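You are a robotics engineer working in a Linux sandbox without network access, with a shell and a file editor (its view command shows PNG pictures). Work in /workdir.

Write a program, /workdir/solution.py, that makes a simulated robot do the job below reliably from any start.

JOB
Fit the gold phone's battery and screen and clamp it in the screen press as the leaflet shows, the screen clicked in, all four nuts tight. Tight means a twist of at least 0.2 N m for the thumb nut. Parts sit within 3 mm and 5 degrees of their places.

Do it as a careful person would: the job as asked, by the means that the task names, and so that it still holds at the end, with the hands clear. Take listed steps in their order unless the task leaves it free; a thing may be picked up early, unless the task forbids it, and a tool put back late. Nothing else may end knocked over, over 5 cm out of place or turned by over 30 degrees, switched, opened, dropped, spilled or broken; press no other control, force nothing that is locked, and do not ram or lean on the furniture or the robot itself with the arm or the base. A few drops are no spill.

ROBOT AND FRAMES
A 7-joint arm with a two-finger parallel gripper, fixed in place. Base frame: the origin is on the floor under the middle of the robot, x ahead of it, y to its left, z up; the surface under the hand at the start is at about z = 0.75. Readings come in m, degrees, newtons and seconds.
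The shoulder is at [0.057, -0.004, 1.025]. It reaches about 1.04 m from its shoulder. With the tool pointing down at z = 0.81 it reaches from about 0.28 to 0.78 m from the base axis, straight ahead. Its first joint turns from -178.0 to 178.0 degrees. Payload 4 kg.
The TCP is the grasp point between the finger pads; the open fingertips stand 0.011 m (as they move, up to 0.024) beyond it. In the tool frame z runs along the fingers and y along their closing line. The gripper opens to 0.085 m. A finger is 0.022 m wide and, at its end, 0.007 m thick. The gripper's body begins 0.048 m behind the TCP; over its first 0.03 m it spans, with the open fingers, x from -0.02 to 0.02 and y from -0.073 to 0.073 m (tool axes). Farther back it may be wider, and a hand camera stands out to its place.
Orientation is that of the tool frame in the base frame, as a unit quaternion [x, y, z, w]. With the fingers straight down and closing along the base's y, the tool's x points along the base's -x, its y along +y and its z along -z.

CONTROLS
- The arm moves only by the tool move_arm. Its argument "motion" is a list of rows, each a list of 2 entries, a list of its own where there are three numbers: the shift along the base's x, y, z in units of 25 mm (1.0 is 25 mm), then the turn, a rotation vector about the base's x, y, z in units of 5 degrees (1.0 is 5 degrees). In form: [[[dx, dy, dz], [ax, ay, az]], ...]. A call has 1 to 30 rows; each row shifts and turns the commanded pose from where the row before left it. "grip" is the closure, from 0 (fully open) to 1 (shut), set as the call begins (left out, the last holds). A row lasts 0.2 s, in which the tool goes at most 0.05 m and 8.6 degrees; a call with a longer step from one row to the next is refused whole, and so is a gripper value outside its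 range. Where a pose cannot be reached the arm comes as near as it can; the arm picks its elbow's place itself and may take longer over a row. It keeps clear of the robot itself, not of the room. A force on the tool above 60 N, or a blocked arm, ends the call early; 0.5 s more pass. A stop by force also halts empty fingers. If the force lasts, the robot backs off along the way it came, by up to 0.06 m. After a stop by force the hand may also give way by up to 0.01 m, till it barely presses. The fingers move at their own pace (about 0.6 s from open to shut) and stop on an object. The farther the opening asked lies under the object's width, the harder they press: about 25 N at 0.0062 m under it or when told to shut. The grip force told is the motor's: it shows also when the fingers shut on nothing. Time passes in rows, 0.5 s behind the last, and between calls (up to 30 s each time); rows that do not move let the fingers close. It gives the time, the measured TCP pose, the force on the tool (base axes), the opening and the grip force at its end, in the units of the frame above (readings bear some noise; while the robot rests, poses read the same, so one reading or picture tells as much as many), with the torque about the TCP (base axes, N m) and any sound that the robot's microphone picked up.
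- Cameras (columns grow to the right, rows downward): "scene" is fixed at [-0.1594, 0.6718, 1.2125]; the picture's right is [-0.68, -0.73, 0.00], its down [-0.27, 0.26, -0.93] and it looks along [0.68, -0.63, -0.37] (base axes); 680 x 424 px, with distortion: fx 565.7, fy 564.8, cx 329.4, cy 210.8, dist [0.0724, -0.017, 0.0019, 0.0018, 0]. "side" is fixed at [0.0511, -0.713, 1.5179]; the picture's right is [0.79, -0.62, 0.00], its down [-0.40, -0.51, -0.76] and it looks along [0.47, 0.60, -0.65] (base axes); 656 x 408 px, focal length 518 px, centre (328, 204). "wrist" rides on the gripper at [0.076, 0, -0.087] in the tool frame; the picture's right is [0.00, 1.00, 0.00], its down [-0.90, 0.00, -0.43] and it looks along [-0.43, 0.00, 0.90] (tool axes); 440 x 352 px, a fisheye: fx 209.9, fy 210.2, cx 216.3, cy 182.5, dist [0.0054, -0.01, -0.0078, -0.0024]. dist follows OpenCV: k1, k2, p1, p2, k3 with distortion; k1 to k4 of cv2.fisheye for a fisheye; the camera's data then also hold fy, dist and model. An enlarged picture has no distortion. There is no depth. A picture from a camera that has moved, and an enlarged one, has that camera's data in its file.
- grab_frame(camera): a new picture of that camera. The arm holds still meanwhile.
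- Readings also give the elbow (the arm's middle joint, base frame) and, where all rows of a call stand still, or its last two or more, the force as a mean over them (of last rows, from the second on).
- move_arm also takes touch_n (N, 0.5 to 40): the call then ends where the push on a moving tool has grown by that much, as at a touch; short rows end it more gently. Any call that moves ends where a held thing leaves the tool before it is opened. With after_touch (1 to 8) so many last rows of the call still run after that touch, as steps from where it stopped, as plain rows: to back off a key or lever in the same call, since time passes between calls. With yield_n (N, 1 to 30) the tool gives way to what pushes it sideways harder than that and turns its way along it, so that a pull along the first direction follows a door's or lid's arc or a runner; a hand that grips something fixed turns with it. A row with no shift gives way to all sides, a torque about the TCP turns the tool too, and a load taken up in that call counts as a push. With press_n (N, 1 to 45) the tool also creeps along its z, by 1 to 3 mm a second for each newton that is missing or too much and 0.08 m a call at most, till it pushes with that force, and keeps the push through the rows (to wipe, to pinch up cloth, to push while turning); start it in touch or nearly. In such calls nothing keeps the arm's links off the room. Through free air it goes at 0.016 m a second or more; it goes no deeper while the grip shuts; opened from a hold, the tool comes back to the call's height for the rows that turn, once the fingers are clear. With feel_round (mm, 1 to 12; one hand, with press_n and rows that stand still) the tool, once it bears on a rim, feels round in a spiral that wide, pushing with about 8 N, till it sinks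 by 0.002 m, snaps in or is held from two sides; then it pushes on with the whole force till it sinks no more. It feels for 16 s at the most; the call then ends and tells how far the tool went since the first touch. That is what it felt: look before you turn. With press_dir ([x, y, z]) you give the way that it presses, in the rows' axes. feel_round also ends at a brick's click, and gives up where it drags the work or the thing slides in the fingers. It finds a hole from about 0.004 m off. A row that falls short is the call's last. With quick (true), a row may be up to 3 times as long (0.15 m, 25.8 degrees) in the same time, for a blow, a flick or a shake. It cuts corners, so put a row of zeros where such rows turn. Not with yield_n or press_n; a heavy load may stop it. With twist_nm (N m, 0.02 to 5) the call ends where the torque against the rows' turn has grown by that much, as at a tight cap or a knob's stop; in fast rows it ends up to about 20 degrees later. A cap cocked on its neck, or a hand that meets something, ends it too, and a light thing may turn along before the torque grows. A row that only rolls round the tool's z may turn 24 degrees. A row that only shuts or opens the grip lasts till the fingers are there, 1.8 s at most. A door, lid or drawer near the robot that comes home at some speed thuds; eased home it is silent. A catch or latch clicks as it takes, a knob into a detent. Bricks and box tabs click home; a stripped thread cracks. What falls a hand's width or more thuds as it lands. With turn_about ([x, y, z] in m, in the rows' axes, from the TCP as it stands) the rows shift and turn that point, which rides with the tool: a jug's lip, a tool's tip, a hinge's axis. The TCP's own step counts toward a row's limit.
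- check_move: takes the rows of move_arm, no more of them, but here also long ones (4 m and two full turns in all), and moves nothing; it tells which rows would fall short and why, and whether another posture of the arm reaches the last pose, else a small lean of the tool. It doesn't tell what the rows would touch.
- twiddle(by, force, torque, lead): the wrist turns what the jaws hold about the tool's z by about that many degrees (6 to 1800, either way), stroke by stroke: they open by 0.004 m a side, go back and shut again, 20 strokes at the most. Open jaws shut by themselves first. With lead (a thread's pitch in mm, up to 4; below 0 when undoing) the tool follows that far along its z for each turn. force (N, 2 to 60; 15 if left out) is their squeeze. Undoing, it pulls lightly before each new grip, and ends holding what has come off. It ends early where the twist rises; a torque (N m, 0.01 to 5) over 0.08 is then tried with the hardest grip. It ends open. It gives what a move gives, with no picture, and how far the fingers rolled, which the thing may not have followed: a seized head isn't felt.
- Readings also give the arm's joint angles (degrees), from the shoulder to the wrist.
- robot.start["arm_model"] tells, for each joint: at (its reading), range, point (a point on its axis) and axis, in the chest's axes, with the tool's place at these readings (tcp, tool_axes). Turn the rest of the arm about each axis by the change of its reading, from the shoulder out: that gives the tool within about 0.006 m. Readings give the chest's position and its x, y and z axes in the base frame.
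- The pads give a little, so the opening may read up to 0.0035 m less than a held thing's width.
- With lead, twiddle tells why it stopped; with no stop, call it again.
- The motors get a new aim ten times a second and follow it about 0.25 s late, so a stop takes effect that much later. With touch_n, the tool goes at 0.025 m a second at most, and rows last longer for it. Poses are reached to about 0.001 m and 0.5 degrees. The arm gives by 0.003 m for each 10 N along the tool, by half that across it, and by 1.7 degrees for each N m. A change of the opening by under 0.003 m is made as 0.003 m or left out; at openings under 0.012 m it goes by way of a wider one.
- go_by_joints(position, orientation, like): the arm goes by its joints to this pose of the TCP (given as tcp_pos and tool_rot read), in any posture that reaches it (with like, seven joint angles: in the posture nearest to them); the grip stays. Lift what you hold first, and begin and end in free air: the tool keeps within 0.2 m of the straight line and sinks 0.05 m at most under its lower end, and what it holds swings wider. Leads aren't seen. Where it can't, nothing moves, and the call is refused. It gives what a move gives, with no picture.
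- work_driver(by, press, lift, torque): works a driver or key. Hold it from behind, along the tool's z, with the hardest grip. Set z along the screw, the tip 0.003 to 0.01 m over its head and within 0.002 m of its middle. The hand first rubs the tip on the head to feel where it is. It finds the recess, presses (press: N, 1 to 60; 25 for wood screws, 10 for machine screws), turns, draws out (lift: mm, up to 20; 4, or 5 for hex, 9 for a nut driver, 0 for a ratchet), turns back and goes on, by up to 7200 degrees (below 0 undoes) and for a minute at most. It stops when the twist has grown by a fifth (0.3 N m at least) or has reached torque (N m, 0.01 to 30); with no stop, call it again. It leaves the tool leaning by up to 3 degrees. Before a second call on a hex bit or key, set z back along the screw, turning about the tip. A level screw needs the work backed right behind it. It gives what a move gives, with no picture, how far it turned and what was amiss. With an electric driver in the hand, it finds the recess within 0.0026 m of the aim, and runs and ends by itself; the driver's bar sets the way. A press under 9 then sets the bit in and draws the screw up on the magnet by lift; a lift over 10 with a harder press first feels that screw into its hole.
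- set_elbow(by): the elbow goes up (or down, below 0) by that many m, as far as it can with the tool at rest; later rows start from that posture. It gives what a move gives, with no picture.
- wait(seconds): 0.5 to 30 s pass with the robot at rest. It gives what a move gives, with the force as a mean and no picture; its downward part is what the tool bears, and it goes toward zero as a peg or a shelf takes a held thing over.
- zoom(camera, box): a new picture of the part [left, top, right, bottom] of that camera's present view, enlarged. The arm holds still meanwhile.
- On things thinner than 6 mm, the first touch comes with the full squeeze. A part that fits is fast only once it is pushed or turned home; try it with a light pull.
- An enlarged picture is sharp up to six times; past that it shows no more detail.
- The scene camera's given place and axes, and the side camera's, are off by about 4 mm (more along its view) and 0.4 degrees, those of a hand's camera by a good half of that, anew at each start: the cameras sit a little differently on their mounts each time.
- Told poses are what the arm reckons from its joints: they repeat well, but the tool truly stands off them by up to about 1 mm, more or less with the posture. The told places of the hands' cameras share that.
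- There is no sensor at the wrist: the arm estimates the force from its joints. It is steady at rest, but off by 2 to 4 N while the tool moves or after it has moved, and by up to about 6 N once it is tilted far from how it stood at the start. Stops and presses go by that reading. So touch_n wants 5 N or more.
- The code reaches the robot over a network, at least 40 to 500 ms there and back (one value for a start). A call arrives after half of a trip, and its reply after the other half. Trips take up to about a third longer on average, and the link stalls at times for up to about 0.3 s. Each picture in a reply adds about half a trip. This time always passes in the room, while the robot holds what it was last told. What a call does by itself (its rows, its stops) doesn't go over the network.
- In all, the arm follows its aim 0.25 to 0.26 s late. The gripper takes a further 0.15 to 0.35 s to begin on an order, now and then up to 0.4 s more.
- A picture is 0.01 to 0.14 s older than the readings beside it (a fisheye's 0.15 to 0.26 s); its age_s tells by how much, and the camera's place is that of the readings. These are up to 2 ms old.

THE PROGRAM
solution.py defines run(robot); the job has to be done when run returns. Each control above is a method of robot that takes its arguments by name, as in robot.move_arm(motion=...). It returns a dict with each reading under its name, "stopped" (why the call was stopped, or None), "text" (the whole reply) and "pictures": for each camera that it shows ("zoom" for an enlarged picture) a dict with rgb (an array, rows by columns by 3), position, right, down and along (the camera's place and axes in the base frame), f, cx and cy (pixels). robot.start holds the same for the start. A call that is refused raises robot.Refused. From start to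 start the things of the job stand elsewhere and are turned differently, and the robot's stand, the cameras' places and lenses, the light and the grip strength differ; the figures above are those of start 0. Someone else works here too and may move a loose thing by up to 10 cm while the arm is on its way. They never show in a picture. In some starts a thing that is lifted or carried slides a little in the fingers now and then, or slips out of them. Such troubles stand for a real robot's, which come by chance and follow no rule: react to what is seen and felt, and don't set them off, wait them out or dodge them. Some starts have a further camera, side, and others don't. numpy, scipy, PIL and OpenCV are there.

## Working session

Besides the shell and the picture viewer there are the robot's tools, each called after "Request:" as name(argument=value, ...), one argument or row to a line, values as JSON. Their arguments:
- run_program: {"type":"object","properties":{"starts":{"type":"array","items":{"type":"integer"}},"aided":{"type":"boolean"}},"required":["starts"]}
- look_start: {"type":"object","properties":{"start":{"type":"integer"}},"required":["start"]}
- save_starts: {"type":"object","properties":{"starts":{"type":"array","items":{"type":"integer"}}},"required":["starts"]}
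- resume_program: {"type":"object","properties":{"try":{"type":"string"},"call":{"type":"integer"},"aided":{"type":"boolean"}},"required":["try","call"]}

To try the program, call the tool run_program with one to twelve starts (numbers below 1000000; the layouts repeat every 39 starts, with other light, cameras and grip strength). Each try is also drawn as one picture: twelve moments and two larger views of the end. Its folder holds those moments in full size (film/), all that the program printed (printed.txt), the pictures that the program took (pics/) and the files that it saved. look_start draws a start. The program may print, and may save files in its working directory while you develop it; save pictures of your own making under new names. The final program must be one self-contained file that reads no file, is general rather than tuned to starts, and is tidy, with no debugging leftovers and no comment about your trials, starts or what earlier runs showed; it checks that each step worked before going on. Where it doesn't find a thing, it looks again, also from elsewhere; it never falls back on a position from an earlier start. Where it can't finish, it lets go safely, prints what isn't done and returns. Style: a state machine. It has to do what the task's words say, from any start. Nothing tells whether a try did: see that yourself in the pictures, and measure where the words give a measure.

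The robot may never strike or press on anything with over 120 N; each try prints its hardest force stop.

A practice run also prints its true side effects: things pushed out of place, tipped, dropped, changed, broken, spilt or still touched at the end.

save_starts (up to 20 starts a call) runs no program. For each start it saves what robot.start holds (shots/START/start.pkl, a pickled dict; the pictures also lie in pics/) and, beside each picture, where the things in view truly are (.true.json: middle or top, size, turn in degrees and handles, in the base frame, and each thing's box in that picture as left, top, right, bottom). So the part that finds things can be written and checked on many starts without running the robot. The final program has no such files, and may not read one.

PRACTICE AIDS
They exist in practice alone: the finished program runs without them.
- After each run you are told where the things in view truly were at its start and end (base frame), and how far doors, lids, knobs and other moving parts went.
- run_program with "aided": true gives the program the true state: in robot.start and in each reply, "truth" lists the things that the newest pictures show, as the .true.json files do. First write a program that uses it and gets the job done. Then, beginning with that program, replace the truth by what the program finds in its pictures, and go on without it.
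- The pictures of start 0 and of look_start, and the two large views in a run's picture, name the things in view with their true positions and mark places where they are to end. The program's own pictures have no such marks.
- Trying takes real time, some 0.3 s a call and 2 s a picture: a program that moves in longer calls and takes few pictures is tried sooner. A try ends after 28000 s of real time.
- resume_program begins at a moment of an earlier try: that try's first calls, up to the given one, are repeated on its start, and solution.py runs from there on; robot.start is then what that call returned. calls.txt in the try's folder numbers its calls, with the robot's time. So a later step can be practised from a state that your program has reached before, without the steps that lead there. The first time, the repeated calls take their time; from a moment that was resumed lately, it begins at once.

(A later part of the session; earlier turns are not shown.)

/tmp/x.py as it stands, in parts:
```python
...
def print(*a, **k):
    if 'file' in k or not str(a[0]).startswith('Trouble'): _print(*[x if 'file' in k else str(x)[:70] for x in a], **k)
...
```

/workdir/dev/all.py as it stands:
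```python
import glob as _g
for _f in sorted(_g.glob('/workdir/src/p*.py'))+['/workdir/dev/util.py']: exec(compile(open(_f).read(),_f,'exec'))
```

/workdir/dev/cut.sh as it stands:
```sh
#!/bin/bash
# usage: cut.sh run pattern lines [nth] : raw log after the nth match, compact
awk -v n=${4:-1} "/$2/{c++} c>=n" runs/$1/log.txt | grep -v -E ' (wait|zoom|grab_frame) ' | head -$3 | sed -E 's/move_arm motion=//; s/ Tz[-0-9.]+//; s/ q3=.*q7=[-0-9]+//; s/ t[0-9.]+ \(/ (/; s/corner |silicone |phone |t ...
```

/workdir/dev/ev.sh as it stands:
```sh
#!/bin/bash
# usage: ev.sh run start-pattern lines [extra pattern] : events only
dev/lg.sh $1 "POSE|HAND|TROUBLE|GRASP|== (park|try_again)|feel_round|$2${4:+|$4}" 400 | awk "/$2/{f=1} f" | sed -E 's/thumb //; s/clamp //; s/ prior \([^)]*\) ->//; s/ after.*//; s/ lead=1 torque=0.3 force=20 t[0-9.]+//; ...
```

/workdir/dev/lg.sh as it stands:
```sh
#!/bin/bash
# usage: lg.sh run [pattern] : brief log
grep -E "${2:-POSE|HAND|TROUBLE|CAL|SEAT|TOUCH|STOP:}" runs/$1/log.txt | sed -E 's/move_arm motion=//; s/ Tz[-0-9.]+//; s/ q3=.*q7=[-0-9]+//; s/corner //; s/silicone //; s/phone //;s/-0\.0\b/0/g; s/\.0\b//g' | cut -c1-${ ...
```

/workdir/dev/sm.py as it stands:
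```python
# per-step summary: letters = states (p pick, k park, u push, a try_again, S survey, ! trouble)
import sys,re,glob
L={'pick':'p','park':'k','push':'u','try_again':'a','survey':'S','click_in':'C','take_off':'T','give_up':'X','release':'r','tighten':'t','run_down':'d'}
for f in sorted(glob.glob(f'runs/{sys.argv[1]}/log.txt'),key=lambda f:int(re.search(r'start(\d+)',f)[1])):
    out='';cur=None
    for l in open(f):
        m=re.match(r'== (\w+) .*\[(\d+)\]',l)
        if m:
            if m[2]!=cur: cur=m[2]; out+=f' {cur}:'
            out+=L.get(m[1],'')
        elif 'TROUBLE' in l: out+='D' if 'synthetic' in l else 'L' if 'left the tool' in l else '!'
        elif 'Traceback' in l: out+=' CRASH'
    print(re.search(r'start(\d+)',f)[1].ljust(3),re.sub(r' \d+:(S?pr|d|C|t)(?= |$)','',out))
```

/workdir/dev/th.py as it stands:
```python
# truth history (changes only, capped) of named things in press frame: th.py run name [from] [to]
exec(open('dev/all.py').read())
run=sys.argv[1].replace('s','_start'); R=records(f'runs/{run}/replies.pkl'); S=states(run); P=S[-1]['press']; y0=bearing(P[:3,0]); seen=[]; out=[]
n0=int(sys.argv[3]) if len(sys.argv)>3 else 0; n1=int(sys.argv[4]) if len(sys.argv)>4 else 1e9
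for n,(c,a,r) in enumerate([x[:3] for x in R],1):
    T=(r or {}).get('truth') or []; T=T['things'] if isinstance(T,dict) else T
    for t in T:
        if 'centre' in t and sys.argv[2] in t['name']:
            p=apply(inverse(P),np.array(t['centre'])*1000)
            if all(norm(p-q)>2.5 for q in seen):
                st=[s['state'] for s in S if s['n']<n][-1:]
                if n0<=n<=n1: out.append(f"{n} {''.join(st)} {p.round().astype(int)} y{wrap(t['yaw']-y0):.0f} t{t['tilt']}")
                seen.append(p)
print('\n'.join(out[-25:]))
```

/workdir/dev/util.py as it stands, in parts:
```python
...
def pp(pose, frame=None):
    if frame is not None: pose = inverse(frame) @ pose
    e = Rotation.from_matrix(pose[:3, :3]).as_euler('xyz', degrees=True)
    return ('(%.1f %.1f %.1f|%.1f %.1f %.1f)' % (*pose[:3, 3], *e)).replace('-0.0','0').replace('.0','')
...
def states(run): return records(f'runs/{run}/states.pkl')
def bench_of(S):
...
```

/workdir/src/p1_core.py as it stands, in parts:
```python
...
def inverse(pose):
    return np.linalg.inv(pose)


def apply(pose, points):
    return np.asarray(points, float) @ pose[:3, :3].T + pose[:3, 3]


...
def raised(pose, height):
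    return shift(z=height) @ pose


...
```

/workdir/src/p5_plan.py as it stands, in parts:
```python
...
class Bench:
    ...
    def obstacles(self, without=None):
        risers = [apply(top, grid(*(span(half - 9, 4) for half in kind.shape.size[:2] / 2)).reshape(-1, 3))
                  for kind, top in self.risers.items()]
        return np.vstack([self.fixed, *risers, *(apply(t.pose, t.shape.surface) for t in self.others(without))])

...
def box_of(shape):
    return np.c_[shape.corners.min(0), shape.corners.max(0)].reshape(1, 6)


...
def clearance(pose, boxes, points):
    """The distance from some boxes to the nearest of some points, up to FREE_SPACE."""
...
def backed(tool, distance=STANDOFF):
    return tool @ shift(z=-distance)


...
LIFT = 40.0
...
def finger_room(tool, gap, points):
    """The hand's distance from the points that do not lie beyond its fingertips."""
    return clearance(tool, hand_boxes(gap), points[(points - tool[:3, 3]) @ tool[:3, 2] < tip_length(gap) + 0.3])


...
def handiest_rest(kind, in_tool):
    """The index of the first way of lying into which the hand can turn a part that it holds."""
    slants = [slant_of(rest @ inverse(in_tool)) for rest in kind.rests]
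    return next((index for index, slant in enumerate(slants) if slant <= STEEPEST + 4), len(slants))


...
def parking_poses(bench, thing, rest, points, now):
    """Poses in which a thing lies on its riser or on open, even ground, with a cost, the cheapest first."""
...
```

Request:
run_program(
  starts=[48,78,79,80,81,82,84,85,88,89,92,96],
  aided=true,
)

```text
start 48: the program ran to its end; ended at 2403 s after 1007 calls; force stops 0; side effects: none; picture: runs/024_start48/film.png
truly, at the start (base frame, m): corner stop middle [0.477, 0.055, 0.765], turned 22.0 degrees; corner stop middle [0.514, -0.055, 0.762], turned 57.0 degrees; corner stop middle [0.522, -0.166, 0.762], turned -16.0 degrees; corner stop middle [0.454, -0.094, 0.762], turned 130.0 degrees; silicone pad middle [0.556, 0.135, 0.763], turned -90.0 degrees; phone body middle [0.644, 0.135, 0.765], turned -90.0 degrees; slim battery middle [0.726, 0.135, 0.763], turned -90.0 degrees; rubber cushion middle [0.572, -0.28, 0.764], turned -90.0 degrees; pressure plate middle [0.66, -0.28, 0.765], turned -90.0 degrees; clamp bar middle [0.464, -0.415, 0.759], turned -87.0 degrees; clamp bar middle [0.739, -0.376, 0.759], turned 161.0 degrees; phone screen middle [0.486, -0.28, 0.762], turned -90.0 degrees; thumb nut middle [0.735, -0.094, 0.758], turned -105.0 degrees; thumb nut middle [0.649, 0.263, 0.761], turned 179.0 degrees; thumb nut middle [0.797, 0.173, 0.758], turned 14.0 degrees; thumb nut middle [0.449, 0.174, 0.761], turned -19.0 degrees
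truly, at the end (base frame, m): corner stop middle [0.605, -0.015, 0.776], turned -90.0 degrees; corner stop middle [0.661, -0.015, 0.776], turned 179.0 degrees; corner stop middle [0.661, -0.134, 0.776], turned 90.0 degrees; corner stop middle [0.605, -0.135, 0.776], turned -1.0 degrees; silicone pad middle [0.633, -0.075, 0.765], turned -90.0 degrees; phone body middle [0.633, -0.075, 0.771], turned -90.0 degrees; slim battery middle [0.626, -0.083, 0.771], turned -89.0 degrees; rubber cushion middle [0.633, -0.074, 0.779], turned -90.0 degrees; pressure plate middle [0.633, -0.074, 0.787], turned 90.0 degrees; clamp bar middle [0.634, -0.103, 0.797], turned -90.0 degrees; clamp bar middle [0.633, -0.047, 0.797], turned 90.0 degrees; phone screen middle [0.633, -0.075, 0.775], turned -90.0 degrees; thumb nut middle [0.681, -0.047, 0.811], turned -101.0 degrees; thumb nut middle [0.585, -0.103, 0.811], turned 114.0 degrees; thumb nut middle [0.681, -0.103, 0.811], turned -173.0 degrees; thumb nut middle [0.585, -0.047, 0.811], turned -58.0 degrees
The phone is assembled and clamped, and all four nuts are tight.

start 78: the program ran to its end; ended at 2240 s after 976 calls; force stops 0; side effects: none; picture: runs/024_start78/film.png
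truly, at the start (base frame, m): corner stop middle [0.489, 0.321, 0.765], turned 130.0 degrees; corner stop middle [0.417, -0.015, 0.762], turned 16.0 degrees; corner stop middle [0.683, 0.056, 0.762], turned -142.0 degrees; corner stop middle [0.475, 0.016, 0.762], turned -90.0 degrees; silicone pad middle [0.506, 0.185, 0.763], turned -90.0 degrees; phone body middle [0.594, 0.185, 0.765], turned -90.0 degrees; slim battery middle [0.676, 0.185, 0.763], turned -90.0 degrees; rubber cushion middle [0.522, -0.23, 0.764], turned -90.0 degrees; pressure plate middle [0.61, -0.23, 0.765], turned -90.0 degrees; clamp bar middle [0.406, -0.353, 0.759], turned -134.0 degrees; clamp bar middle [0.712, -0.385, 0.758], turned -129.0 degrees; phone screen middle [0.436, -0.23, 0.762], turned -90.0 degrees; thumb nut middle [0.579, 0.341, 0.758], turned -51.0 degrees; thumb nut middle [0.476, -0.074, 0.758], turned 59.0 degrees; thumb nut middle [0.379, 0.318, 0.758], turned 15.0 degrees; thumb nut middle [0.65, 0.256, 0.761], turned 176.0 degrees
truly, at the end (base frame, m): corner stop middle [0.555, -0.084, 0.776], turned 0.0 degrees; corner stop middle [0.555, 0.035, 0.776], turned -90.0 degrees; corner stop middle [0.611, 0.035, 0.776], turned -180.0 degrees; corner stop middle [0.611, -0.084, 0.776], turned 88.0 degrees; silicone pad middle [0.584, -0.025, 0.765], turned -90.0 degrees; phone body middle [0.583, -0.025, 0.772], turned -90.0 degrees; slim battery middle [0.577, -0.033, 0.772], turned -90.0 degrees; rubber cushion middle [0.583, -0.025, 0.779], turned -90.0 degrees; pressure plate middle [0.583, -0.025, 0.787], turned 90.0 degrees; clamp bar middle [0.583, 0.004, 0.797], turned -90.0 degrees; clamp bar middle [0.583, -0.053, 0.797], turned -90.0 degrees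; phone screen middle [0.583, -0.025, 0.775], turned -90.0 degrees; thumb nut middle [0.535, 0.003, 0.811], turned 170.0 degrees; thumb nut middle [0.631, 0.003, 0.811], turned -127.0 degrees; thumb nut middle [0.535, -0.053, 0.811], turned 160.0 degrees; thumb nut middle [0.631, -0.053, 0.811], turned 50.0 degrees
The phone is assembled and clamped, and all four nuts are tight.

start 79: the program ran to its end; ended at 2177 s after 931 calls; force stops 0; side effects: none; picture: runs/024_start79/film.png
truly, at the start (base frame, m): corner stop middle [0.49, 0.227, 0.765], turned 0.0 degrees; corner stop middle [0.444, 0.02, 0.762], turned -25.0 degrees; corner stop middle [0.621, -0.055, 0.762], turned 43.0 degrees; corner stop middle [0.344, 0.092, 0.765], turned -101.0 degrees; silicone pad middle [0.456, 0.135, 0.763], turned -90.0 degrees; phone body middle [0.544, 0.135, 0.765], turned -90.0 degrees; slim battery middle [0.626, 0.135, 0.763], turned -90.0 degrees; rubber cushion middle [0.472, -0.28, 0.764], turned -90.0 degrees; pressure plate middle [0.56, -0.28, 0.765], turned -90.0 degrees; clamp bar middle [0.408, -0.078, 0.756], turned 161.0 degrees; clamp bar middle [0.623, -0.401, 0.759], turned -111.0 degrees; phone screen middle [0.386, -0.28, 0.762], turned -90.0 degrees; thumb nut middle [0.575, 0.237, 0.761], turned 114.0 degrees; thumb nut middle [0.347, 0.022, 0.758], turned 164.0 degrees; thumb nut middle [0.615, 0.018, 0.758], turned -150.0 degrees; thumb nut middle [0.539, 0.039, 0.758], turned -171.0 degrees
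truly, at the end (base frame, m): corner stop middle [0.505, -0.135, 0.776], turned 0.0 degrees; corner stop middle [0.561, -0.135, 0.776], turned 89.0 degrees; corner stop middle [0.561, -0.015, 0.776], turned -180.0 degrees; corner stop middle [0.505, -0.015, 0.776], turned -91.0 degrees; silicone pad middle [0.533, -0.075, 0.766], turned -90.0 degrees; phone body middle [0.532, -0.075, 0.772], turned -90.0 degrees; slim battery middle [0.525, -0.083, 0.772], turned -90.0 degrees; rubber cushion middle [0.533, -0.075, 0.78], turned -90.0 degrees; pressure plate middle [0.533, -0.075, 0.787], turned -90.0 degrees; clamp bar middle [0.533, -0.046, 0.797], turned 90.0 degrees; clamp bar middle [0.533, -0.103, 0.798], turned -90.0 degrees; phone screen middle [0.532, -0.075, 0.775], turned -91.0 degrees; thumb nut middle [0.485, -0.103, 0.812], turned 148.0 degrees; thumb nut middle [0.485, -0.047, 0.811], turned 130.0 degrees; thumb nut middle [0.581, -0.047, 0.811], turned 175.0 degrees; thumb nut middle [0.581, -0.103, 0.811], turned -49.0 degrees
Trouble: a move was stopped in row 4: the held thing left the tool
The phone is assembled and clamped, and all four nuts are tight.

start 80: the program ran to its end; ended at 2492 s after 1043 calls; force stops 0; side effects: none; picture: runs/024_start80/film.png
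truly, at the start (base frame, m): corner stop middle [0.467, -0.119, 0.762], turned 97.0 degrees; corner stop middle [0.548, -0.096, 0.762], turned 33.0 degrees; corner stop middle [0.433, 0.116, 0.762], turned -1.0 degrees; corner stop middle [0.5, -0.247, 0.762], turned -114.0 degrees; silicone pad middle [0.556, 0.035, 0.763], turned -90.0 degrees; phone body middle [0.644, 0.035, 0.765], turned -90.0 degrees; slim battery middle [0.726, 0.035, 0.763], turned -90.0 degrees; rubber cushion middle [0.556, -0.371, 0.764], turned -87.0 degrees; pressure plate middle [0.644, -0.366, 0.765], turned -87.0 degrees; clamp bar middle [0.702, -0.501, 0.759], turned -49.0 degrees; clamp bar middle [0.708, -0.338, 0.759], turned 12.0 degrees; phone screen middle [0.47, -0.375, 0.762], turned -87.0 degrees; thumb nut middle [0.421, 0.04, 0.758], turned 151.0 degrees; thumb nut middle [0.428, 0.171, 0.758], turned -39.0 degrees; thumb nut middle [0.8, 0.111, 0.758], turned -74.0 degrees; thumb nut middle [0.554, 0.182, 0.76], turned 118.0 degrees
truly, at the end (base frame, m): corner stop middle [0.605, -0.116, 0.776], turned -93.0 degrees; corner stop middle [0.661, -0.116, 0.776], turned -178.0 degrees; corner stop middle [0.605, -0.235, 0.776], turned -1.0 degrees; corner stop middle [0.661, -0.235, 0.776], turned 90.0 degrees; silicone pad middle [0.634, -0.176, 0.765], turned -90.0 degrees; phone body middle [0.632, -0.176, 0.772], turned -90.0 degrees; slim battery middle [0.625, -0.184, 0.771], turned -90.0 degrees; rubber cushion middle [0.633, -0.175, 0.779], turned -90.0 degrees; pressure plate middle [0.633, -0.176, 0.787], turned -90.0 degrees; clamp bar middle [0.633, -0.203, 0.797], turned -90.0 degrees; clamp bar middle [0.633, -0.147, 0.797], turned 90.0 degrees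; phone screen middle [0.632, -0.176, 0.775], turned -90.0 degrees; thumb nut middle [0.681, -0.203, 0.811], turned 74.0 degrees; thumb nut middle [0.585, -0.203, 0.811], turned -77.0 degrees; thumb nut middle [0.681, -0.147, 0.811], turned -99.0 degrees; thumb nut middle [0.585, -0.147, 0.811], turned 2.0 degrees
The phone is assembled and clamped, and all four nuts are tight.

start 81: the program ran to its end; ended at 2469 s after 1080 calls; force stops 0; side effects: none; picture: runs/024_start81/film.png
truly, at the start (base frame, m): corner stop middle [0.437, -0.146, 0.762], turned -137.0 degrees; corner stop middle [0.393, -0.024, 0.765], turned 11.0 degrees; corner stop middle [0.477, -0.21, 0.762], turned -59.0 degrees; corner stop middle [0.401, -0.236, 0.762], turned -89.0 degrees; silicone pad middle [0.495, 0.039, 0.763], turned -89.0 degrees; phone body middle [0.583, 0.04, 0.765], turned -89.0 degrees; slim battery middle [0.665, 0.041, 0.763], turned -89.0 degrees; rubber cushion middle [0.522, -0.38, 0.764], turned -90.0 degrees; pressure plate middle [0.61, -0.38, 0.765], turned -90.0 degrees; clamp bar middle [0.489, -0.538, 0.758], turned 165.0 degrees; clamp bar middle [0.685, -0.526, 0.759], turned -142.0 degrees; phone screen middle [0.436, -0.38, 0.762], turned -90.0 degrees; thumb nut middle [0.688, -0.106, 0.758], turned -4.0 degrees; thumb nut middle [0.415, -0.073, 0.758], turned 74.0 degrees; thumb nut middle [0.682, 0.175, 0.761], turned -72.0 degrees; thumb nut middle [0.578, -0.062, 0.758], turned 0.0 degrees
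truly, at the end (base frame, m): corner stop middle [0.611, -0.234, 0.776], turned 90.0 degrees; corner stop middle [0.555, -0.115, 0.776], turned -90.0 degrees; corner stop middle [0.611, -0.115, 0.776], turned -179.0 degrees; corner stop middle [0.556, -0.235, 0.776], turned -1.0 degrees; silicone pad middle [0.583, -0.175, 0.766], turned -90.0 degrees; phone body middle [0.583, -0.175, 0.772], turned -90.0 degrees; slim battery middle [0.577, -0.183, 0.772], turned -90.0 degrees; rubber cushion middle [0.583, -0.175, 0.779], turned -90.0 degrees; pressure plate middle [0.583, -0.175, 0.787], turned 90.0 degrees; clamp bar middle [0.583, -0.203, 0.797], turned -90.0 degrees; clamp bar middle [0.583, -0.146, 0.797], turned 90.0 degrees; phone screen middle [0.583, -0.175, 0.775], turned -91.0 degrees; thumb nut middle [0.631, -0.147, 0.811], turned -57.0 degrees; thumb nut middle [0.631, -0.203, 0.811], turned 2.0 degrees; thumb nut middle [0.535, -0.203, 0.811], turned -123.0 degrees; thumb nut middle [0.535, -0.147, 0.811], turned 112.0 degrees
Trouble: the thumb nut is not seen where it was expected
The phone is assembled and clamped, and all four nuts are tight.

start 82: the program ran to its end; ended at 2160 s after 1011 calls; force stops 0; side effects: none; picture: runs/024_start82/film.png
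truly, at the start (base frame, m): corner stop middle [0.372, 0.265, 0.762], turned -76.0 degrees; corner stop middle [0.392, 0.015, 0.762], turned -10.0 degrees; corner stop middle [0.461, -0.147, 0.762], turned 122.0 degrees; corner stop middle [0.398, -0.125, 0.762], turned 152.0 degrees; silicone pad middle [0.506, 0.135, 0.763], turned -90.0 degrees; phone body middle [0.594, 0.135, 0.765], turned -90.0 degrees; slim battery middle [0.676, 0.135, 0.763], turned -90.0 degrees; rubber cushion middle [0.519, -0.285, 0.764], turned -91.0 degrees; pressure plate middle [0.607, -0.286, 0.765], turned -91.0 degrees; clamp bar middle [0.502, -0.42, 0.759], turned 27.0 degrees; clamp bar middle [0.678, -0.448, 0.758], turned 152.0 degrees; phone screen middle [0.433, -0.283, 0.762], turned -91.0 degrees; thumb nut middle [0.384, 0.168, 0.758], turned -59.0 degrees; thumb nut middle [0.437, -0.049, 0.758], turned 78.0 degrees; thumb nut middle [0.464, 0.272, 0.761], turned 74.0 degrees; thumb nut middle [0.708, 0.211, 0.761], turned -36.0 degrees
truly, at the end (base frame, m): corner stop middle [0.556, -0.135, 0.776], turned -2.0 degrees; corner stop middle [0.556, -0.015, 0.776], turned -89.0 degrees; corner stop middle [0.611, -0.015, 0.776], turned -180.0 degrees; corner stop middle [0.611, -0.134, 0.776], turned 90.0 degrees; silicone pad middle [0.583, -0.074, 0.765], turned -90.0 degrees; phone body middle [0.583, -0.075, 0.772], turned -90.0 degrees; slim battery middle [0.577, -0.084, 0.772], turned -90.0 degrees; rubber cushion middle [0.583, -0.075, 0.779], turned -90.0 degrees; pressure plate middle [0.583, -0.075, 0.787], turned 90.0 degrees; clamp bar middle [0.583, -0.046, 0.797], turned 90.0 degrees; clamp bar middle [0.584, -0.103, 0.797], turned 90.0 degrees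; phone screen middle [0.583, -0.075, 0.775], turned -90.0 degrees; thumb nut middle [0.535, -0.047, 0.811], turned -141.0 degrees; thumb nut middle [0.631, -0.047, 0.811], turned -48.0 degrees; thumb nut middle [0.535, -0.103, 0.811], turned -34.0 degrees; thumb nut middle [0.631, -0.103, 0.811], turned -149.0 degrees
The phone is assembled and clamped, and all four nuts are tight.

start 84: the program ran to its end; ended at 2630 s after 1064 calls; force stops 0; side effects: none; picture: runs/024_start84/film.png
truly, at the start (base frame, m): corner stop middle [0.51, 0.065, 0.762], turned 142.0 degrees; corner stop middle [0.808, 0.325, 0.765], turned 80.0 degrees; corner stop middle [0.732, 0.298, 0.765], turned -12.0 degrees; corner stop middle [0.544, -0.013, 0.762], turned 64.0 degrees; silicone pad middle [0.606, 0.185, 0.763], turned -90.0 degrees; phone body middle [0.694, 0.185, 0.765], turned -90.0 degrees; slim battery middle [0.776, 0.185, 0.763], turned -90.0 degrees; rubber cushion middle [0.615, -0.232, 0.764], turned -91.0 degrees; pressure plate middle [0.703, -0.233, 0.765], turned -91.0 degrees; clamp bar middle [0.534, -0.343, 0.759], turned 68.0 degrees; clamp bar middle [0.784, -0.361, 0.759], turned 142.0 degrees; phone screen middle [0.529, -0.231, 0.762], turned -91.0 degrees; thumb nut middle [0.468, 0.286, 0.758], turned 73.0 degrees; thumb nut middle [0.769, 0.096, 0.761], turned -38.0 degrees; thumb nut middle [0.562, 0.061, 0.758], turned -24.0 degrees; thumb nut middle [0.54, 0.131, 0.761], turned -157.0 degrees
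truly, at the end (base frame, m): corner stop middle [0.711, -0.084, 0.776], turned 87.0 degrees; corner stop middle [0.656, -0.084, 0.776], turned 0.0 degrees; corner stop middle [0.655, 0.035, 0.776], turned -90.0 degrees; corner stop middle [0.71, 0.035, 0.776], turned 178.0 degrees; silicone pad middle [0.683, -0.024, 0.766], turned -90.0 degrees; phone body middle [0.683, -0.024, 0.772], turned -90.0 degrees; slim battery middle [0.676, -0.032, 0.772], turned -90.0 degrees; rubber cushion middle [0.683, -0.024, 0.779], turned -90.0 degrees; pressure plate middle [0.683, -0.024, 0.787], turned 91.0 degrees; clamp bar middle [0.683, -0.053, 0.797], turned 90.0 degrees; clamp bar middle [0.683, 0.004, 0.797], turned 90.0 degrees; phone screen middle [0.683, -0.024, 0.775], turned -89.0 degrees; thumb nut middle [0.635, -0.053, 0.811], turned -26.0 degrees; thumb nut middle [0.731, 0.003, 0.811], turned -106.0 degrees; thumb nut middle [0.731, -0.053, 0.811], turned -74.0 degrees; thumb nut middle [0.635, 0.003, 0.811], turned -95.0 degrees
Trouble: the thumb nut no longer lies where it was measured
The phone is assembled and clamped, and all four nuts are tight.

start 85: the program ran to its end; ended at 2337 s after 968 calls; force stops 0; side effects: none; picture: runs/024_start85/film.png
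truly, at the start (base frame, m): corner stop middle [0.678, 0.191, 0.763], turned 78.0 degrees; corner stop middle [0.623, 0.167, 0.765], turned -8.0 degrees; corner stop middle [0.556, -0.168, 0.762], turned 60.0 degrees; corner stop middle [0.5, -0.126, 0.762], turned 121.0 degrees; silicone pad middle [0.606, 0.035, 0.763], turned -90.0 degrees; phone body middle [0.694, 0.035, 0.765], turned -90.0 degrees; slim battery middle [0.776, 0.035, 0.763], turned -90.0 degrees; rubber cushion middle [0.612, -0.362, 0.764], turned -92.0 degrees; pressure plate middle [0.7, -0.365, 0.765], turned -92.0 degrees; clamp bar middle [0.524, -0.493, 0.759], turned -176.0 degrees; clamp bar middle [0.757, -0.53, 0.758], turned 12.0 degrees; phone screen middle [0.526, -0.359, 0.762], turned -92.0 degrees; thumb nut middle [0.476, 0.138, 0.758], turned 43.0 degrees; thumb nut middle [0.701, -0.06, 0.758], turned 64.0 degrees; thumb nut middle [0.535, 0.205, 0.758], turned 77.0 degrees; thumb nut middle [0.777, -0.115, 0.758], turned 91.0 degrees
truly, at the end (base frame, m): corner stop middle [0.656, -0.235, 0.776], turned -1.0 degrees; corner stop middle [0.655, -0.115, 0.776], turned -91.0 degrees; corner stop middle [0.711, -0.115, 0.776], turned -180.0 degrees; corner stop middle [0.711, -0.234, 0.776], turned 90.0 degrees; silicone pad middle [0.683, -0.175, 0.765], turned -90.0 degrees; phone body middle [0.683, -0.175, 0.772], turned -90.0 degrees; slim battery middle [0.676, -0.184, 0.771], turned -90.0 degrees; rubber cushion middle [0.683, -0.175, 0.779], turned -90.0 degrees; pressure plate middle [0.683, -0.174, 0.787], turned 90.0 degrees; clamp bar middle [0.683, -0.146, 0.797], turned -90.0 degrees; clamp bar middle [0.684, -0.203, 0.797], turned -90.0 degrees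; phone screen middle [0.683, -0.175, 0.775], turned -91.0 degrees; thumb nut middle [0.635, -0.147, 0.811], turned 48.0 degrees; thumb nut middle [0.731, -0.203, 0.811], turned 60.0 degrees; thumb nut middle [0.635, -0.203, 0.811], turned -44.0 degrees; thumb nut middle [0.731, -0.147, 0.811], turned 50.0 degrees
The phone is assembled and clamped, and all four nuts are tight.

start 88: the program ran to its end; ended at 2729 s after 1287 calls; force stops 0; side effects: none; picture: runs/024_start88/film.png
truly, at the start (base frame, m): corner stop middle [0.459, -0.132, 0.762], turned 47.0 degrees; corner stop middle [0.653, -0.096, 0.765], turned -1.0 degrees; corner stop middle [0.773, 0.04, 0.762], turned -32.0 degrees; corner stop middle [0.382, 0.102, 0.764], turned 59.0 degrees; silicone pad middle [0.506, -0.015, 0.763], turned -90.0 degrees; phone body middle [0.594, -0.015, 0.765], turned -90.0 degrees; slim battery middle [0.676, -0.015, 0.763], turned -90.0 degrees; rubber cushion middle [0.504, -0.439, 0.764], turned -90.0 degrees; pressure plate middle [0.592, -0.439, 0.765], turned -90.0 degrees; clamp bar middle [0.664, -0.447, 0.759], turned 168.0 degrees; clamp bar middle [0.647, -0.582, 0.759], turned 101.0 degrees; phone screen middle [0.418, -0.439, 0.762], turned -90.0 degrees; thumb nut middle [0.423, -0.202, 0.758], turned -5.0 degrees; thumb nut middle [0.408, -0.001, 0.761], turned 4.0 degrees; thumb nut middle [0.699, 0.058, 0.761], turned 83.0 degrees; thumb nut middle [0.665, 0.135, 0.761], turned -69.0 degrees
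truly, at the end (base frame, m): corner stop middle [0.611, -0.284, 0.776], turned 89.0 degrees; corner stop middle [0.611, -0.165, 0.776], turned -180.0 degrees; corner stop middle [0.555, -0.165, 0.776], turned -90.0 degrees; corner stop middle [0.556, -0.285, 0.776], turned -1.0 degrees; silicone pad middle [0.583, -0.224, 0.765], turned -90.0 degrees; phone body middle [0.583, -0.225, 0.772], turned -89.0 degrees; slim battery middle [0.576, -0.233, 0.771], turned -89.0 degrees; rubber cushion middle [0.583, -0.225, 0.779], turned -89.0 degrees; pressure plate middle [0.583, -0.225, 0.787], turned 90.0 degrees; clamp bar middle [0.583, -0.196, 0.797], turned 90.0 degrees; clamp bar middle [0.584, -0.253, 0.797], turned -90.0 degrees; phone screen middle [0.583, -0.225, 0.775], turned -89.0 degrees; thumb nut middle [0.631, -0.197, 0.811], turned -98.0 degrees; thumb nut middle [0.631, -0.253, 0.811], turned 115.0 degrees; thumb nut middle [0.535, -0.197, 0.811], turned 36.0 degrees; thumb nut middle [0.535, -0.253, 0.811], turned -89.0 degrees
Trouble: a move was stopped in row 4: the held thing left the tool
Trouble: a move was stopped in row 11: the held thing left the tool
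Trouble: a move was stopped in row 4: the held thing left the tool
Trouble: the thumb nut is not seen where it was expected
The phone is assembled and clamped, and all four nuts are tight.

start 89: the program ran to its end; ended at 2407 s after 1005 calls; force stops 0; side effects: none; picture: runs/024_start89/film.png
truly, at the start (base frame, m): corner stop middle [0.265, 0.362, 0.765], turned -92.0 degrees; corner stop middle [0.585, 0.339, 0.762], turned -128.0 degrees; corner stop middle [0.508, 0.158, 0.762], turned 90.0 degrees; corner stop middle [0.67, 0.295, 0.762], turned 9.0 degrees; silicone pad middle [0.39, 0.313, 0.763], turned -46.0 degrees; phone body middle [0.453, 0.374, 0.765], turned -46.0 degrees; slim battery middle [0.512, 0.431, 0.763], turned -46.0 degrees; rubber cushion middle [0.709, 0.03, 0.764], turned -45.0 degrees; pressure plate middle [0.771, 0.092, 0.765], turned -45.0 degrees; clamp bar middle [0.784, -0.136, 0.758], turned -25.0 degrees; clamp bar middle [0.914, 0.11, 0.759], turned -59.0 degrees; phone screen middle [0.648, -0.031, 0.762], turned -45.0 degrees; thumb nut middle [0.389, 0.207, 0.761], turned 152.0 degrees; thumb nut middle [0.328, 0.297, 0.761], turned -41.0 degrees; thumb nut middle [0.356, 0.468, 0.761], turned -75.0 degrees; thumb nut middle [0.521, 0.534, 0.758], turned 85.0 degrees
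truly, at the end (base frame, m): corner stop middle [0.629, 0.156, 0.776], turned 46.0 degrees; corner stop middle [0.584, 0.28, 0.776], turned -136.0 degrees; corner stop middle [0.545, 0.241, 0.776], turned -44.0 degrees; corner stop middle [0.668, 0.195, 0.776], turned 135.0 degrees; silicone pad middle [0.606, 0.218, 0.766], turned -45.0 degrees; phone body middle [0.606, 0.218, 0.772], turned -45.0 degrees; slim battery middle [0.607, 0.208, 0.772], turned -45.0 degrees; rubber cushion middle [0.607, 0.218, 0.78], turned -45.0 degrees; pressure plate middle [0.607, 0.218, 0.787], turned 135.0 degrees; clamp bar middle [0.627, 0.198, 0.797], turned 135.0 degrees; clamp bar middle [0.587, 0.238, 0.797], turned 135.0 degrees; phone screen middle [0.606, 0.219, 0.775], turned -45.0 degrees; thumb nut middle [0.621, 0.272, 0.811], turned 108.0 degrees; thumb nut middle [0.553, 0.204, 0.812], turned 6.0 degrees; thumb nut middle [0.593, 0.164, 0.812], turned -40.0 degrees; thumb nut middle [0.66, 0.232, 0.811], turned 98.0 degrees
The phone is assembled and clamped, and all four nuts are tight.

start 92: the program ran to its end; ended at 634 s after 433 calls; force stops 0; side effects: none; picture: runs/024_start92/film.png
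truly, at the start (base frame, m): corner stop middle [0.666, 0.131, 0.765], turned 74.0 degrees; corner stop middle [0.676, -0.054, 0.764], turned -43.0 degrees; corner stop middle [0.498, -0.154, 0.762], turned -86.0 degrees; corner stop middle [0.424, -0.105, 0.762], turned 154.0 degrees; silicone pad middle [0.506, 0.035, 0.763], turned -90.0 degrees; phone body middle [0.594, 0.035, 0.765], turned -90.0 degrees; slim battery middle [0.676, 0.035, 0.763], turned -90.0 degrees; rubber cushion middle [0.522, -0.38, 0.764], turned -90.0 degrees; pressure plate middle [0.61, -0.38, 0.765], turned -90.0 degrees; clamp bar middle [0.422, -0.221, 0.756], turned -141.0 degrees; clamp bar middle [0.516, -0.554, 0.756], turned -74.0 degrees; phone screen middle [0.436, -0.38, 0.762], turned -90.0 degrees; thumb nut middle [0.46, 0.18, 0.76], turned 1.0 degrees; thumb nut middle [0.411, 0.206, 0.758], turned -79.0 degrees; thumb nut middle [0.574, 0.192, 0.758], turned -95.0 degrees; thumb nut middle [0.386, 0.159, 0.758], turned 99.0 degrees
truly, at the end (base frame, m): corner stop middle [0.556, -0.235, 0.776], turned -4.0 degrees; corner stop middle [0.611, -0.115, 0.776], turned -179.0 degrees; corner stop middle [0.61, -0.235, 0.776], turned 94.0 degrees; corner stop middle [0.556, -0.115, 0.776], turned -90.0 degrees; silicone pad middle [0.591, -0.176, 0.78], turned -90.0 degrees; phone body middle [0.594, 0.035, 0.765], turned -90.0 degrees; slim battery middle [0.676, 0.035, 0.763], turned -90.0 degrees; rubber cushion middle [0.522, -0.38, 0.764], turned -90.0 degrees; pressure plate middle [0.61, -0.38, 0.765], turned -90.0 degrees; clamp bar middle [0.422, -0.221, 0.756], turned -141.0 degrees; clamp bar middle [0.516, -0.554, 0.756], turned -74.0 degrees; phone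 screen middle [0.436, -0.38, 0.762], turned -90.0 degrees; thumb nut middle [0.46, 0.18, 0.76], turned 1.0 degrees; thumb nut middle [0.411, 0.206, 0.758], turned -79.0 degrees; thumb nut middle [0.574, 0.192, 0.758], turned -95.0 degrees; thumb nut middle [0.386, 0.159, 0.758], turned 99.0 degrees
Trouble: a move was stopped in row 15: the held thing left the tool
Trouble: there is no room to put a part down
Trouble: there is no room to put a part down
Trouble: there is no room to put a part down
Trouble: there is no room to put a part down
Trouble: there is no room to put a part down
Trouble: there is no room to put a part down
Trouble: there is no room to put a part down
Trouble: there is no room to put a part down
Trouble: there is no room to put a part down
Trouble: there is no room to put a part down
Trouble: there is no room to put a part down
Trouble: there is no room to put a part down
Trouble: there is no room to put a part down
Trouble: there is no room to put a part down
Trouble: there is no room to put a part down
Trouble: there is no room to put a part down
Trouble: there is no room to put a part down
Trouble: there is no room to put a part down
Trouble: there is no room to put a part down
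Trouble: there is no room to put a part down
Trouble: there is no room to put a part down
Trouble: there is no room to put a part down
Trouble: there is no room to put a part down
Trouble: there is no room to put a part down
Trouble: there is no room to put a part down
Trouble: there is no room to put a part down
Trouble: there is no room to put a part down
Not done: fit silicone pad, fit phone body, fit battery, seat battery, fit screen, click in screen, fit cushion, fit pressure plate, fit clamp bar, fit clamp bar, fit thumb nut, run down thumb nut, fit thumb nut, run down thumb nut, fit thumb nut, run down thumb nut, fit thumb nut, run down thumb nut, tighten thumb nut

start 96: the program ran to its end; ended at 2446 s after 971 calls; force stops 0; side effects: none; picture: runs/024_start96/film.png
truly, at the start (base frame, m): corner stop middle [0.522, 0.269, 0.765], turned 18.0 degrees; corner stop middle [0.487, -0.01, 0.762], turned 66.0 degrees; corner stop middle [0.383, 0.303, 0.762], turned -53.0 degrees; corner stop middle [0.656, 0.2, 0.765], turned 77.0 degrees; silicone pad middle [0.506, 0.135, 0.763], turned -90.0 degrees; phone body middle [0.594, 0.135, 0.765], turned -90.0 degrees; slim battery middle [0.676, 0.135, 0.763], turned -90.0 degrees; rubber cushion middle [0.512, -0.261, 0.764], turned -94.0 degrees; pressure plate middle [0.599, -0.268, 0.765], turned -94.0 degrees; clamp bar middle [0.576, -0.428, 0.758], turned -132.0 degrees; clamp bar middle [0.684, -0.307, 0.759], turned 175.0 degrees; phone screen middle [0.426, -0.255, 0.762], turned -94.0 degrees; thumb nut middle [0.459, -0.101, 0.758], turned -74.0 degrees; thumb nut middle [0.601, 0.267, 0.761], turned 7.0 degrees; thumb nut middle [0.424, -0.018, 0.758], turned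 56.0 degrees; thumb nut middle [0.595, 0.037, 0.758], turned 8.0 degrees
truly, at the end (base frame, m): corner stop middle [0.555, -0.015, 0.776], turned -91.0 degrees; corner stop middle [0.611, -0.015, 0.776], turned 180.0 degrees; corner stop middle [0.556, -0.135, 0.776], turned -2.0 degrees; corner stop middle [0.611, -0.134, 0.776], turned 90.0 degrees; silicone pad middle [0.583, -0.075, 0.765], turned -90.0 degrees; phone body middle [0.583, -0.075, 0.772], turned -90.0 degrees; slim battery middle [0.577, -0.084, 0.772], turned -90.0 degrees; rubber cushion middle [0.583, -0.074, 0.779], turned -90.0 degrees; pressure plate middle [0.583, -0.075, 0.787], turned 91.0 degrees; clamp bar middle [0.583, -0.103, 0.797], turned -90.0 degrees; clamp bar middle [0.583, -0.046, 0.797], turned -90.0 degrees; phone screen middle [0.583, -0.075, 0.775], turned -90.0 degrees; thumb nut middle [0.631, -0.103, 0.811], turned 147.0 degrees; thumb nut middle [0.535, -0.103, 0.811], turned -70.0 degrees; thumb nut middle [0.535, -0.047, 0.811], turned 11.0 degrees; thumb nut middle [0.631, -0.047, 0.811], turned 16.0 degrees
The phone is assembled and clamped, and all four nuts are tight.
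```

```bash
cd /workdir && export OMP_NUM_THREADS=1; python dev/sm.py '024*' | cut -c1-200; dev/ev.sh 024_start92 'fit silicone pad' 24 | cut -c1-130; python dev/th.py 024s92 pad | head -12
```

```text
48   7: 12:pkpr 16:pkpr
78   7:
79   5:par 7: 14:pLpr
80   5:par 7: 13:pkpr 14:pkpr 18:pkpr
81   4:par 5:par 6:pkpr 7: 12:pkpr 18:!Spr
82   4:par 7: 13:pkpr
84   3:pkpr 4:par 7: 12:pkpr 14:pkpr 20:p!Spr
85   7: 13:pkpr 14:pkpr
88   2:pkpr 5:pLpr 7: 11:prprpr 12:pkpr 13:pkpr 16:pLpL!Spr 18:pkpkpkpr 20:pkpr
89   7: 12:pkpr 13:pkpr
92   1:pkpr 4:pLpk!k!k!k!k!k!k!k!k!k!k!k!k!k!k!k!k!k!k!k!k!k!k!k!k!k!k!X
96   1:pkpr 4:par 7:
318 recover [-3 -7 75] y-180 t28
323 recover [-2 -7 85] y-180 t28
327 recover [-3 -7 95] y-180 t28
332 recover [ -3  -7 105] y-180 t28
337 recover [ -3  -7 115] y-180 t28
342 recover [ -3  -8 125] y-180 t28
346 recover [ -3  -8 135] y-180 t28
351 recover [ -3  -7 145] y-180 t28
355 recover [ -3  -7 155] y-180 t28
359 recover [ -3  -8 165] y-180 t28
363 recover [ -3  -8 175] y-180 t28
368 recover [ -3  -7 185] y-180 t28
```

```bash
cd /workdir && export OMP_NUM_THREADS=1 && W=150 dev/cut.sh 024_start92 '== carry fit silicone' 34; python dev/th.py 024s92 pad 280 318 | head -12
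```

```text
== carry fit pad [4]
#286 15 (0.1 0 79.5|0.2 -0.1 -179.9) F[-0.9,1.2,-1.7] g46.8/0.1 STOP: 15: the held thing left the tool 
!! TROUBLE in carry a move was  15: the held thing left the tool
== recover fit pad [4]
#289 1 grip=0.34 (0.3 0 79.2|0.2 -0.1 -179.9) F[-0.7,0.8,-1.4] g56/0.2  
#290 4 (-0.3 0.5 114.7|0.2 -0.2 -179.9) F[-0.8,-1.3,-0.9] g56/0  
== inspect fit pad [4]
#291 1 grip=0 (-0.3 0.4 114.6|0.2 -0.1 -179.9) F[-0.8,-1.3,-0.8] g84.8/0.1  
#292 3 (5.1 10.8 81|0.2 0.1 -168.4) F[-2.3,-0.7,-1.3] g84.8/0  
#296 17 (-11.3 -2.7 81|-0.1 0 -48) F[-0.7,-0.4,0.3] g84.8/0  
  POSE pad prior (0.1 -0.1 0.7|-0.2 0.1 0.1) -> (-0.9 -7.9 13.3|-26.5 0 0.7) 0.94 0.95 0.4s
== plan fit pad [4]
  GRASP (0 -2.4 7.4|26.5 0 0) w54/68 c170  0.5s
== pick fit pad [4]
#299 1 grip=0.2 (-11.2 -2.7 81|-0.1 0 -48.1) F[-0.8,-0.3,0.3] g68/0.1  
#300 10 (-0.2 -7.1 62.3|0 -0.2 0.5) F[-0.2,0.1,0] g68/0  
#304 9 touch_n=8 (-0.7 -7.5 21.3|0 -0.2 0.5) F[0.5,1.1,-0.9] g68/0.1  
#307 1 grip=0.47 (-0.7 -7.6 21.8|0 -0.2 0.5) F[0.5,1.8,-1.3] g53.6/32.6  
#308 4 (-1 -7.5 60.9|0 -0.2 0.5) F[1.1,0.8,-0.2] g53.6/32.3  
== park fit pad [4]
  HAND pad (-0.2 -0.3 0|0 0 -0.1)
!! TROUBLE in park there is no room to put a part down
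== recover fit pad [4]
#313 2 (-0.9 -7.6 71.7|0 -0.2 0.4) F[0.1,0.7,-1.4] g53.6/31.4  
== park fit pad [4]
  HAND pad (0 0 0|0 0 0)
!! TROUBLE in park there is no room to put a part down
== recover fit pad [4]
#318 2 (-0.5 -7.1 81.3|0 -0.2 0.5) F[-0.9,-0.5,-1.4] g53.6/32.1  
== park fit pad [4]
  HAND pad (0 -0.1 0|0 0 0)
!! TROUBLE in park there is no room to put a part down
== recover fit pad [4]
#323 2 (-0.1 -7.2 91.3|0 -0.2 0.5) F[1,-0.5,-2.2] g53.6/31.9  
285 pick [208  77  40] y-180 t2
286 carry [-3 -6 15] y-179 t27
308 pick [-3 -7 55] y-180 t27
313 recover [-3 -8 66] y-180 t28
318 recover [-3 -7 75] y-180 t28
```

```bash
cd /workdir && export OMP_NUM_THREADS=1 && cat dev/g3.py; grep -n "def " dev/util.py dev/all.py | cut -c1-140
```

```text
# replay planner at logged plan states: g3.py runpat [n]
exec(open('dev/all.py').read())
for run in runs(sys.argv[1]):
    for S in states(run):
        if S['state']!='plan' or (len(sys.argv)>2 and str(S['n']) not in sys.argv[2:]): continue
        b,th=bench_of(S); t=time.time(); g=plan_grasp(b,th,th.pose,target_of(S,b),0); s=''
        if g and not g.final:
            it=inverse(g.tool)@g.pose
            try: s='park '+pp(plan_parking(b,th,it,g.width+12,raised(g.tool,40),target_of(S,b))@it,b.press)
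            except Trouble as e: s=str(e)
        try: a,_,w=plan_push(b,th,0); s+=' push '+pp(a@turn(x=180),b.press)+str((w@b.press[:3,:3])[:2].round())
        except Trouble as e: s+=' NOPUSH'
        print(run[:3]+'s'+run[9:],S['n'],th.kind.name[-5:],pp(th.pose,b.press),g and '%s w%.0f c%.0f %s'%(pp(g.tool@turn(x=180),b.press),g.width,g.cost,'F'*g.final),s,'%.1fs'%(time.time()-t))
dev/util.py:4:def truth(s):
dev/util.py:11:def tool_of(read):
dev/util.py:13:def sheet(ims,cols,out='pics/a.png',size=None):
dev/util.py:19:def overlay(shape,fit,p,text='',blockers=()):
dev/util.py:24:def records(f):
dev/util.py:31:def pic_of(run,meta,gap,mount,gain):
dev/util.py:36:def fits(run):
dev/util.py:40:def pics(r): return [pic_of(r['run'],m,g,r['mount'],r['gain']) for m,g in r['pics']]
dev/util.py:41:def fits(run):
dev/util.py:45:def bench_at(r):
dev/util.py:50:def pp(pose, frame=None):
dev/util.py:54:def runs(pat): return sorted([f.split('/')[1] for f in glob.glob(f'runs/{pat}/log.txt')],key=lambda s:(s[:3],int(s.split('sta
dev/util.py:55:def states(run): return records(f'runs/{run}/states.pkl')
dev/util.py:56:def bench_of(S):
dev/util.py:65:def target_of(S,b):
dev/util.py:68:def true_near(r,point):
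dev/util.py:72:def judge(r,pose):
```

```bash
cd /workdir && export OMP_NUM_THREADS=1 && cat > /tmp/d.py <<'E'
exec(open('dev/all.py').read())
S=[s for s in states('024_start92') if s['state']=='park'][1]; b,th=bench_of(S); it=S['in_tool']; print(S['n'],pp(it), handiest_rest(th.kind,it))
now=raised(S['grasp'][2],40); points=b.obstacles(th); rest=th.kind.rests[0]; c=0
import collections; C=collections.Counter()
for i,(cost,pose) in enumerate(itertools.islice(parking_poses(b,th,rest,points,now),1200)):
    tool=pose@inverse(it); ok=all(map(reachable,(tool,backed(tool),raised(tool,LIFT))))
    higher=points[points[:,2]>apply(pose,th.shape.corners)[:,2].min()+0.5]
    a,bb=2*finger_room(raised(tool,3),65.6,higher),clearance(pose,box_of(th.shape),higher)
    if i<1 or i%200==0: print(i,round(cost),pp(pose,b.press),ok,round(a,1),round(bb,1))
    C[ok,a>4,bb>4]+=1
print(C); print([(t.kind.name[-4:],pp(t.pose,b.press)) for t in b.loose])
E
python /tmp/d.py
```

```text
308 (-0.1 1.1 8.2|153.5 0 0) 0
0 0 (210 78 -3.5|0 0 0) True 0.0 25.0
200 125 (315 30 -11.5|0 0 -90) True 0.0 15.3
Counter({(True, False, False): 69, (False, True, False): 55, (False, False, True): 50, (True, False, True): 45, (False, False, False): 31, (False, True, True): 28, (True, True, False): 11})
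[(' pad', '(-0.9 -7.9 13.3|-26.5 0 0.7)'), ('hion', '(-204.2 60.5 -2.5|0 0 0)'), ('reen', '(-206.2 146.2 -2.5|0 0 0)'), ('body', '(210.2 -14.2 -2.5|0 0 0)'), (' bar', '(-44 160 -14.5|0 0 42)'), (' bar', '(-376 64 -14.5|0 0 -78)'), (' nut', '(380 172 -14.5|0 0 0)'), (' nut', '(333.4 197.7 -11.5|0 0 0)'), (' nut', '(355.2 124.5 -11.5|0 0 0)'), (' nut', '(236.4 -91.9 -11.5|0 0 0)'), ('tery', '(212.2 -91.5 6.5|0 0 0)'), ('late', '(-204.2 -26.2 -2.5|0 0 180)')]
```

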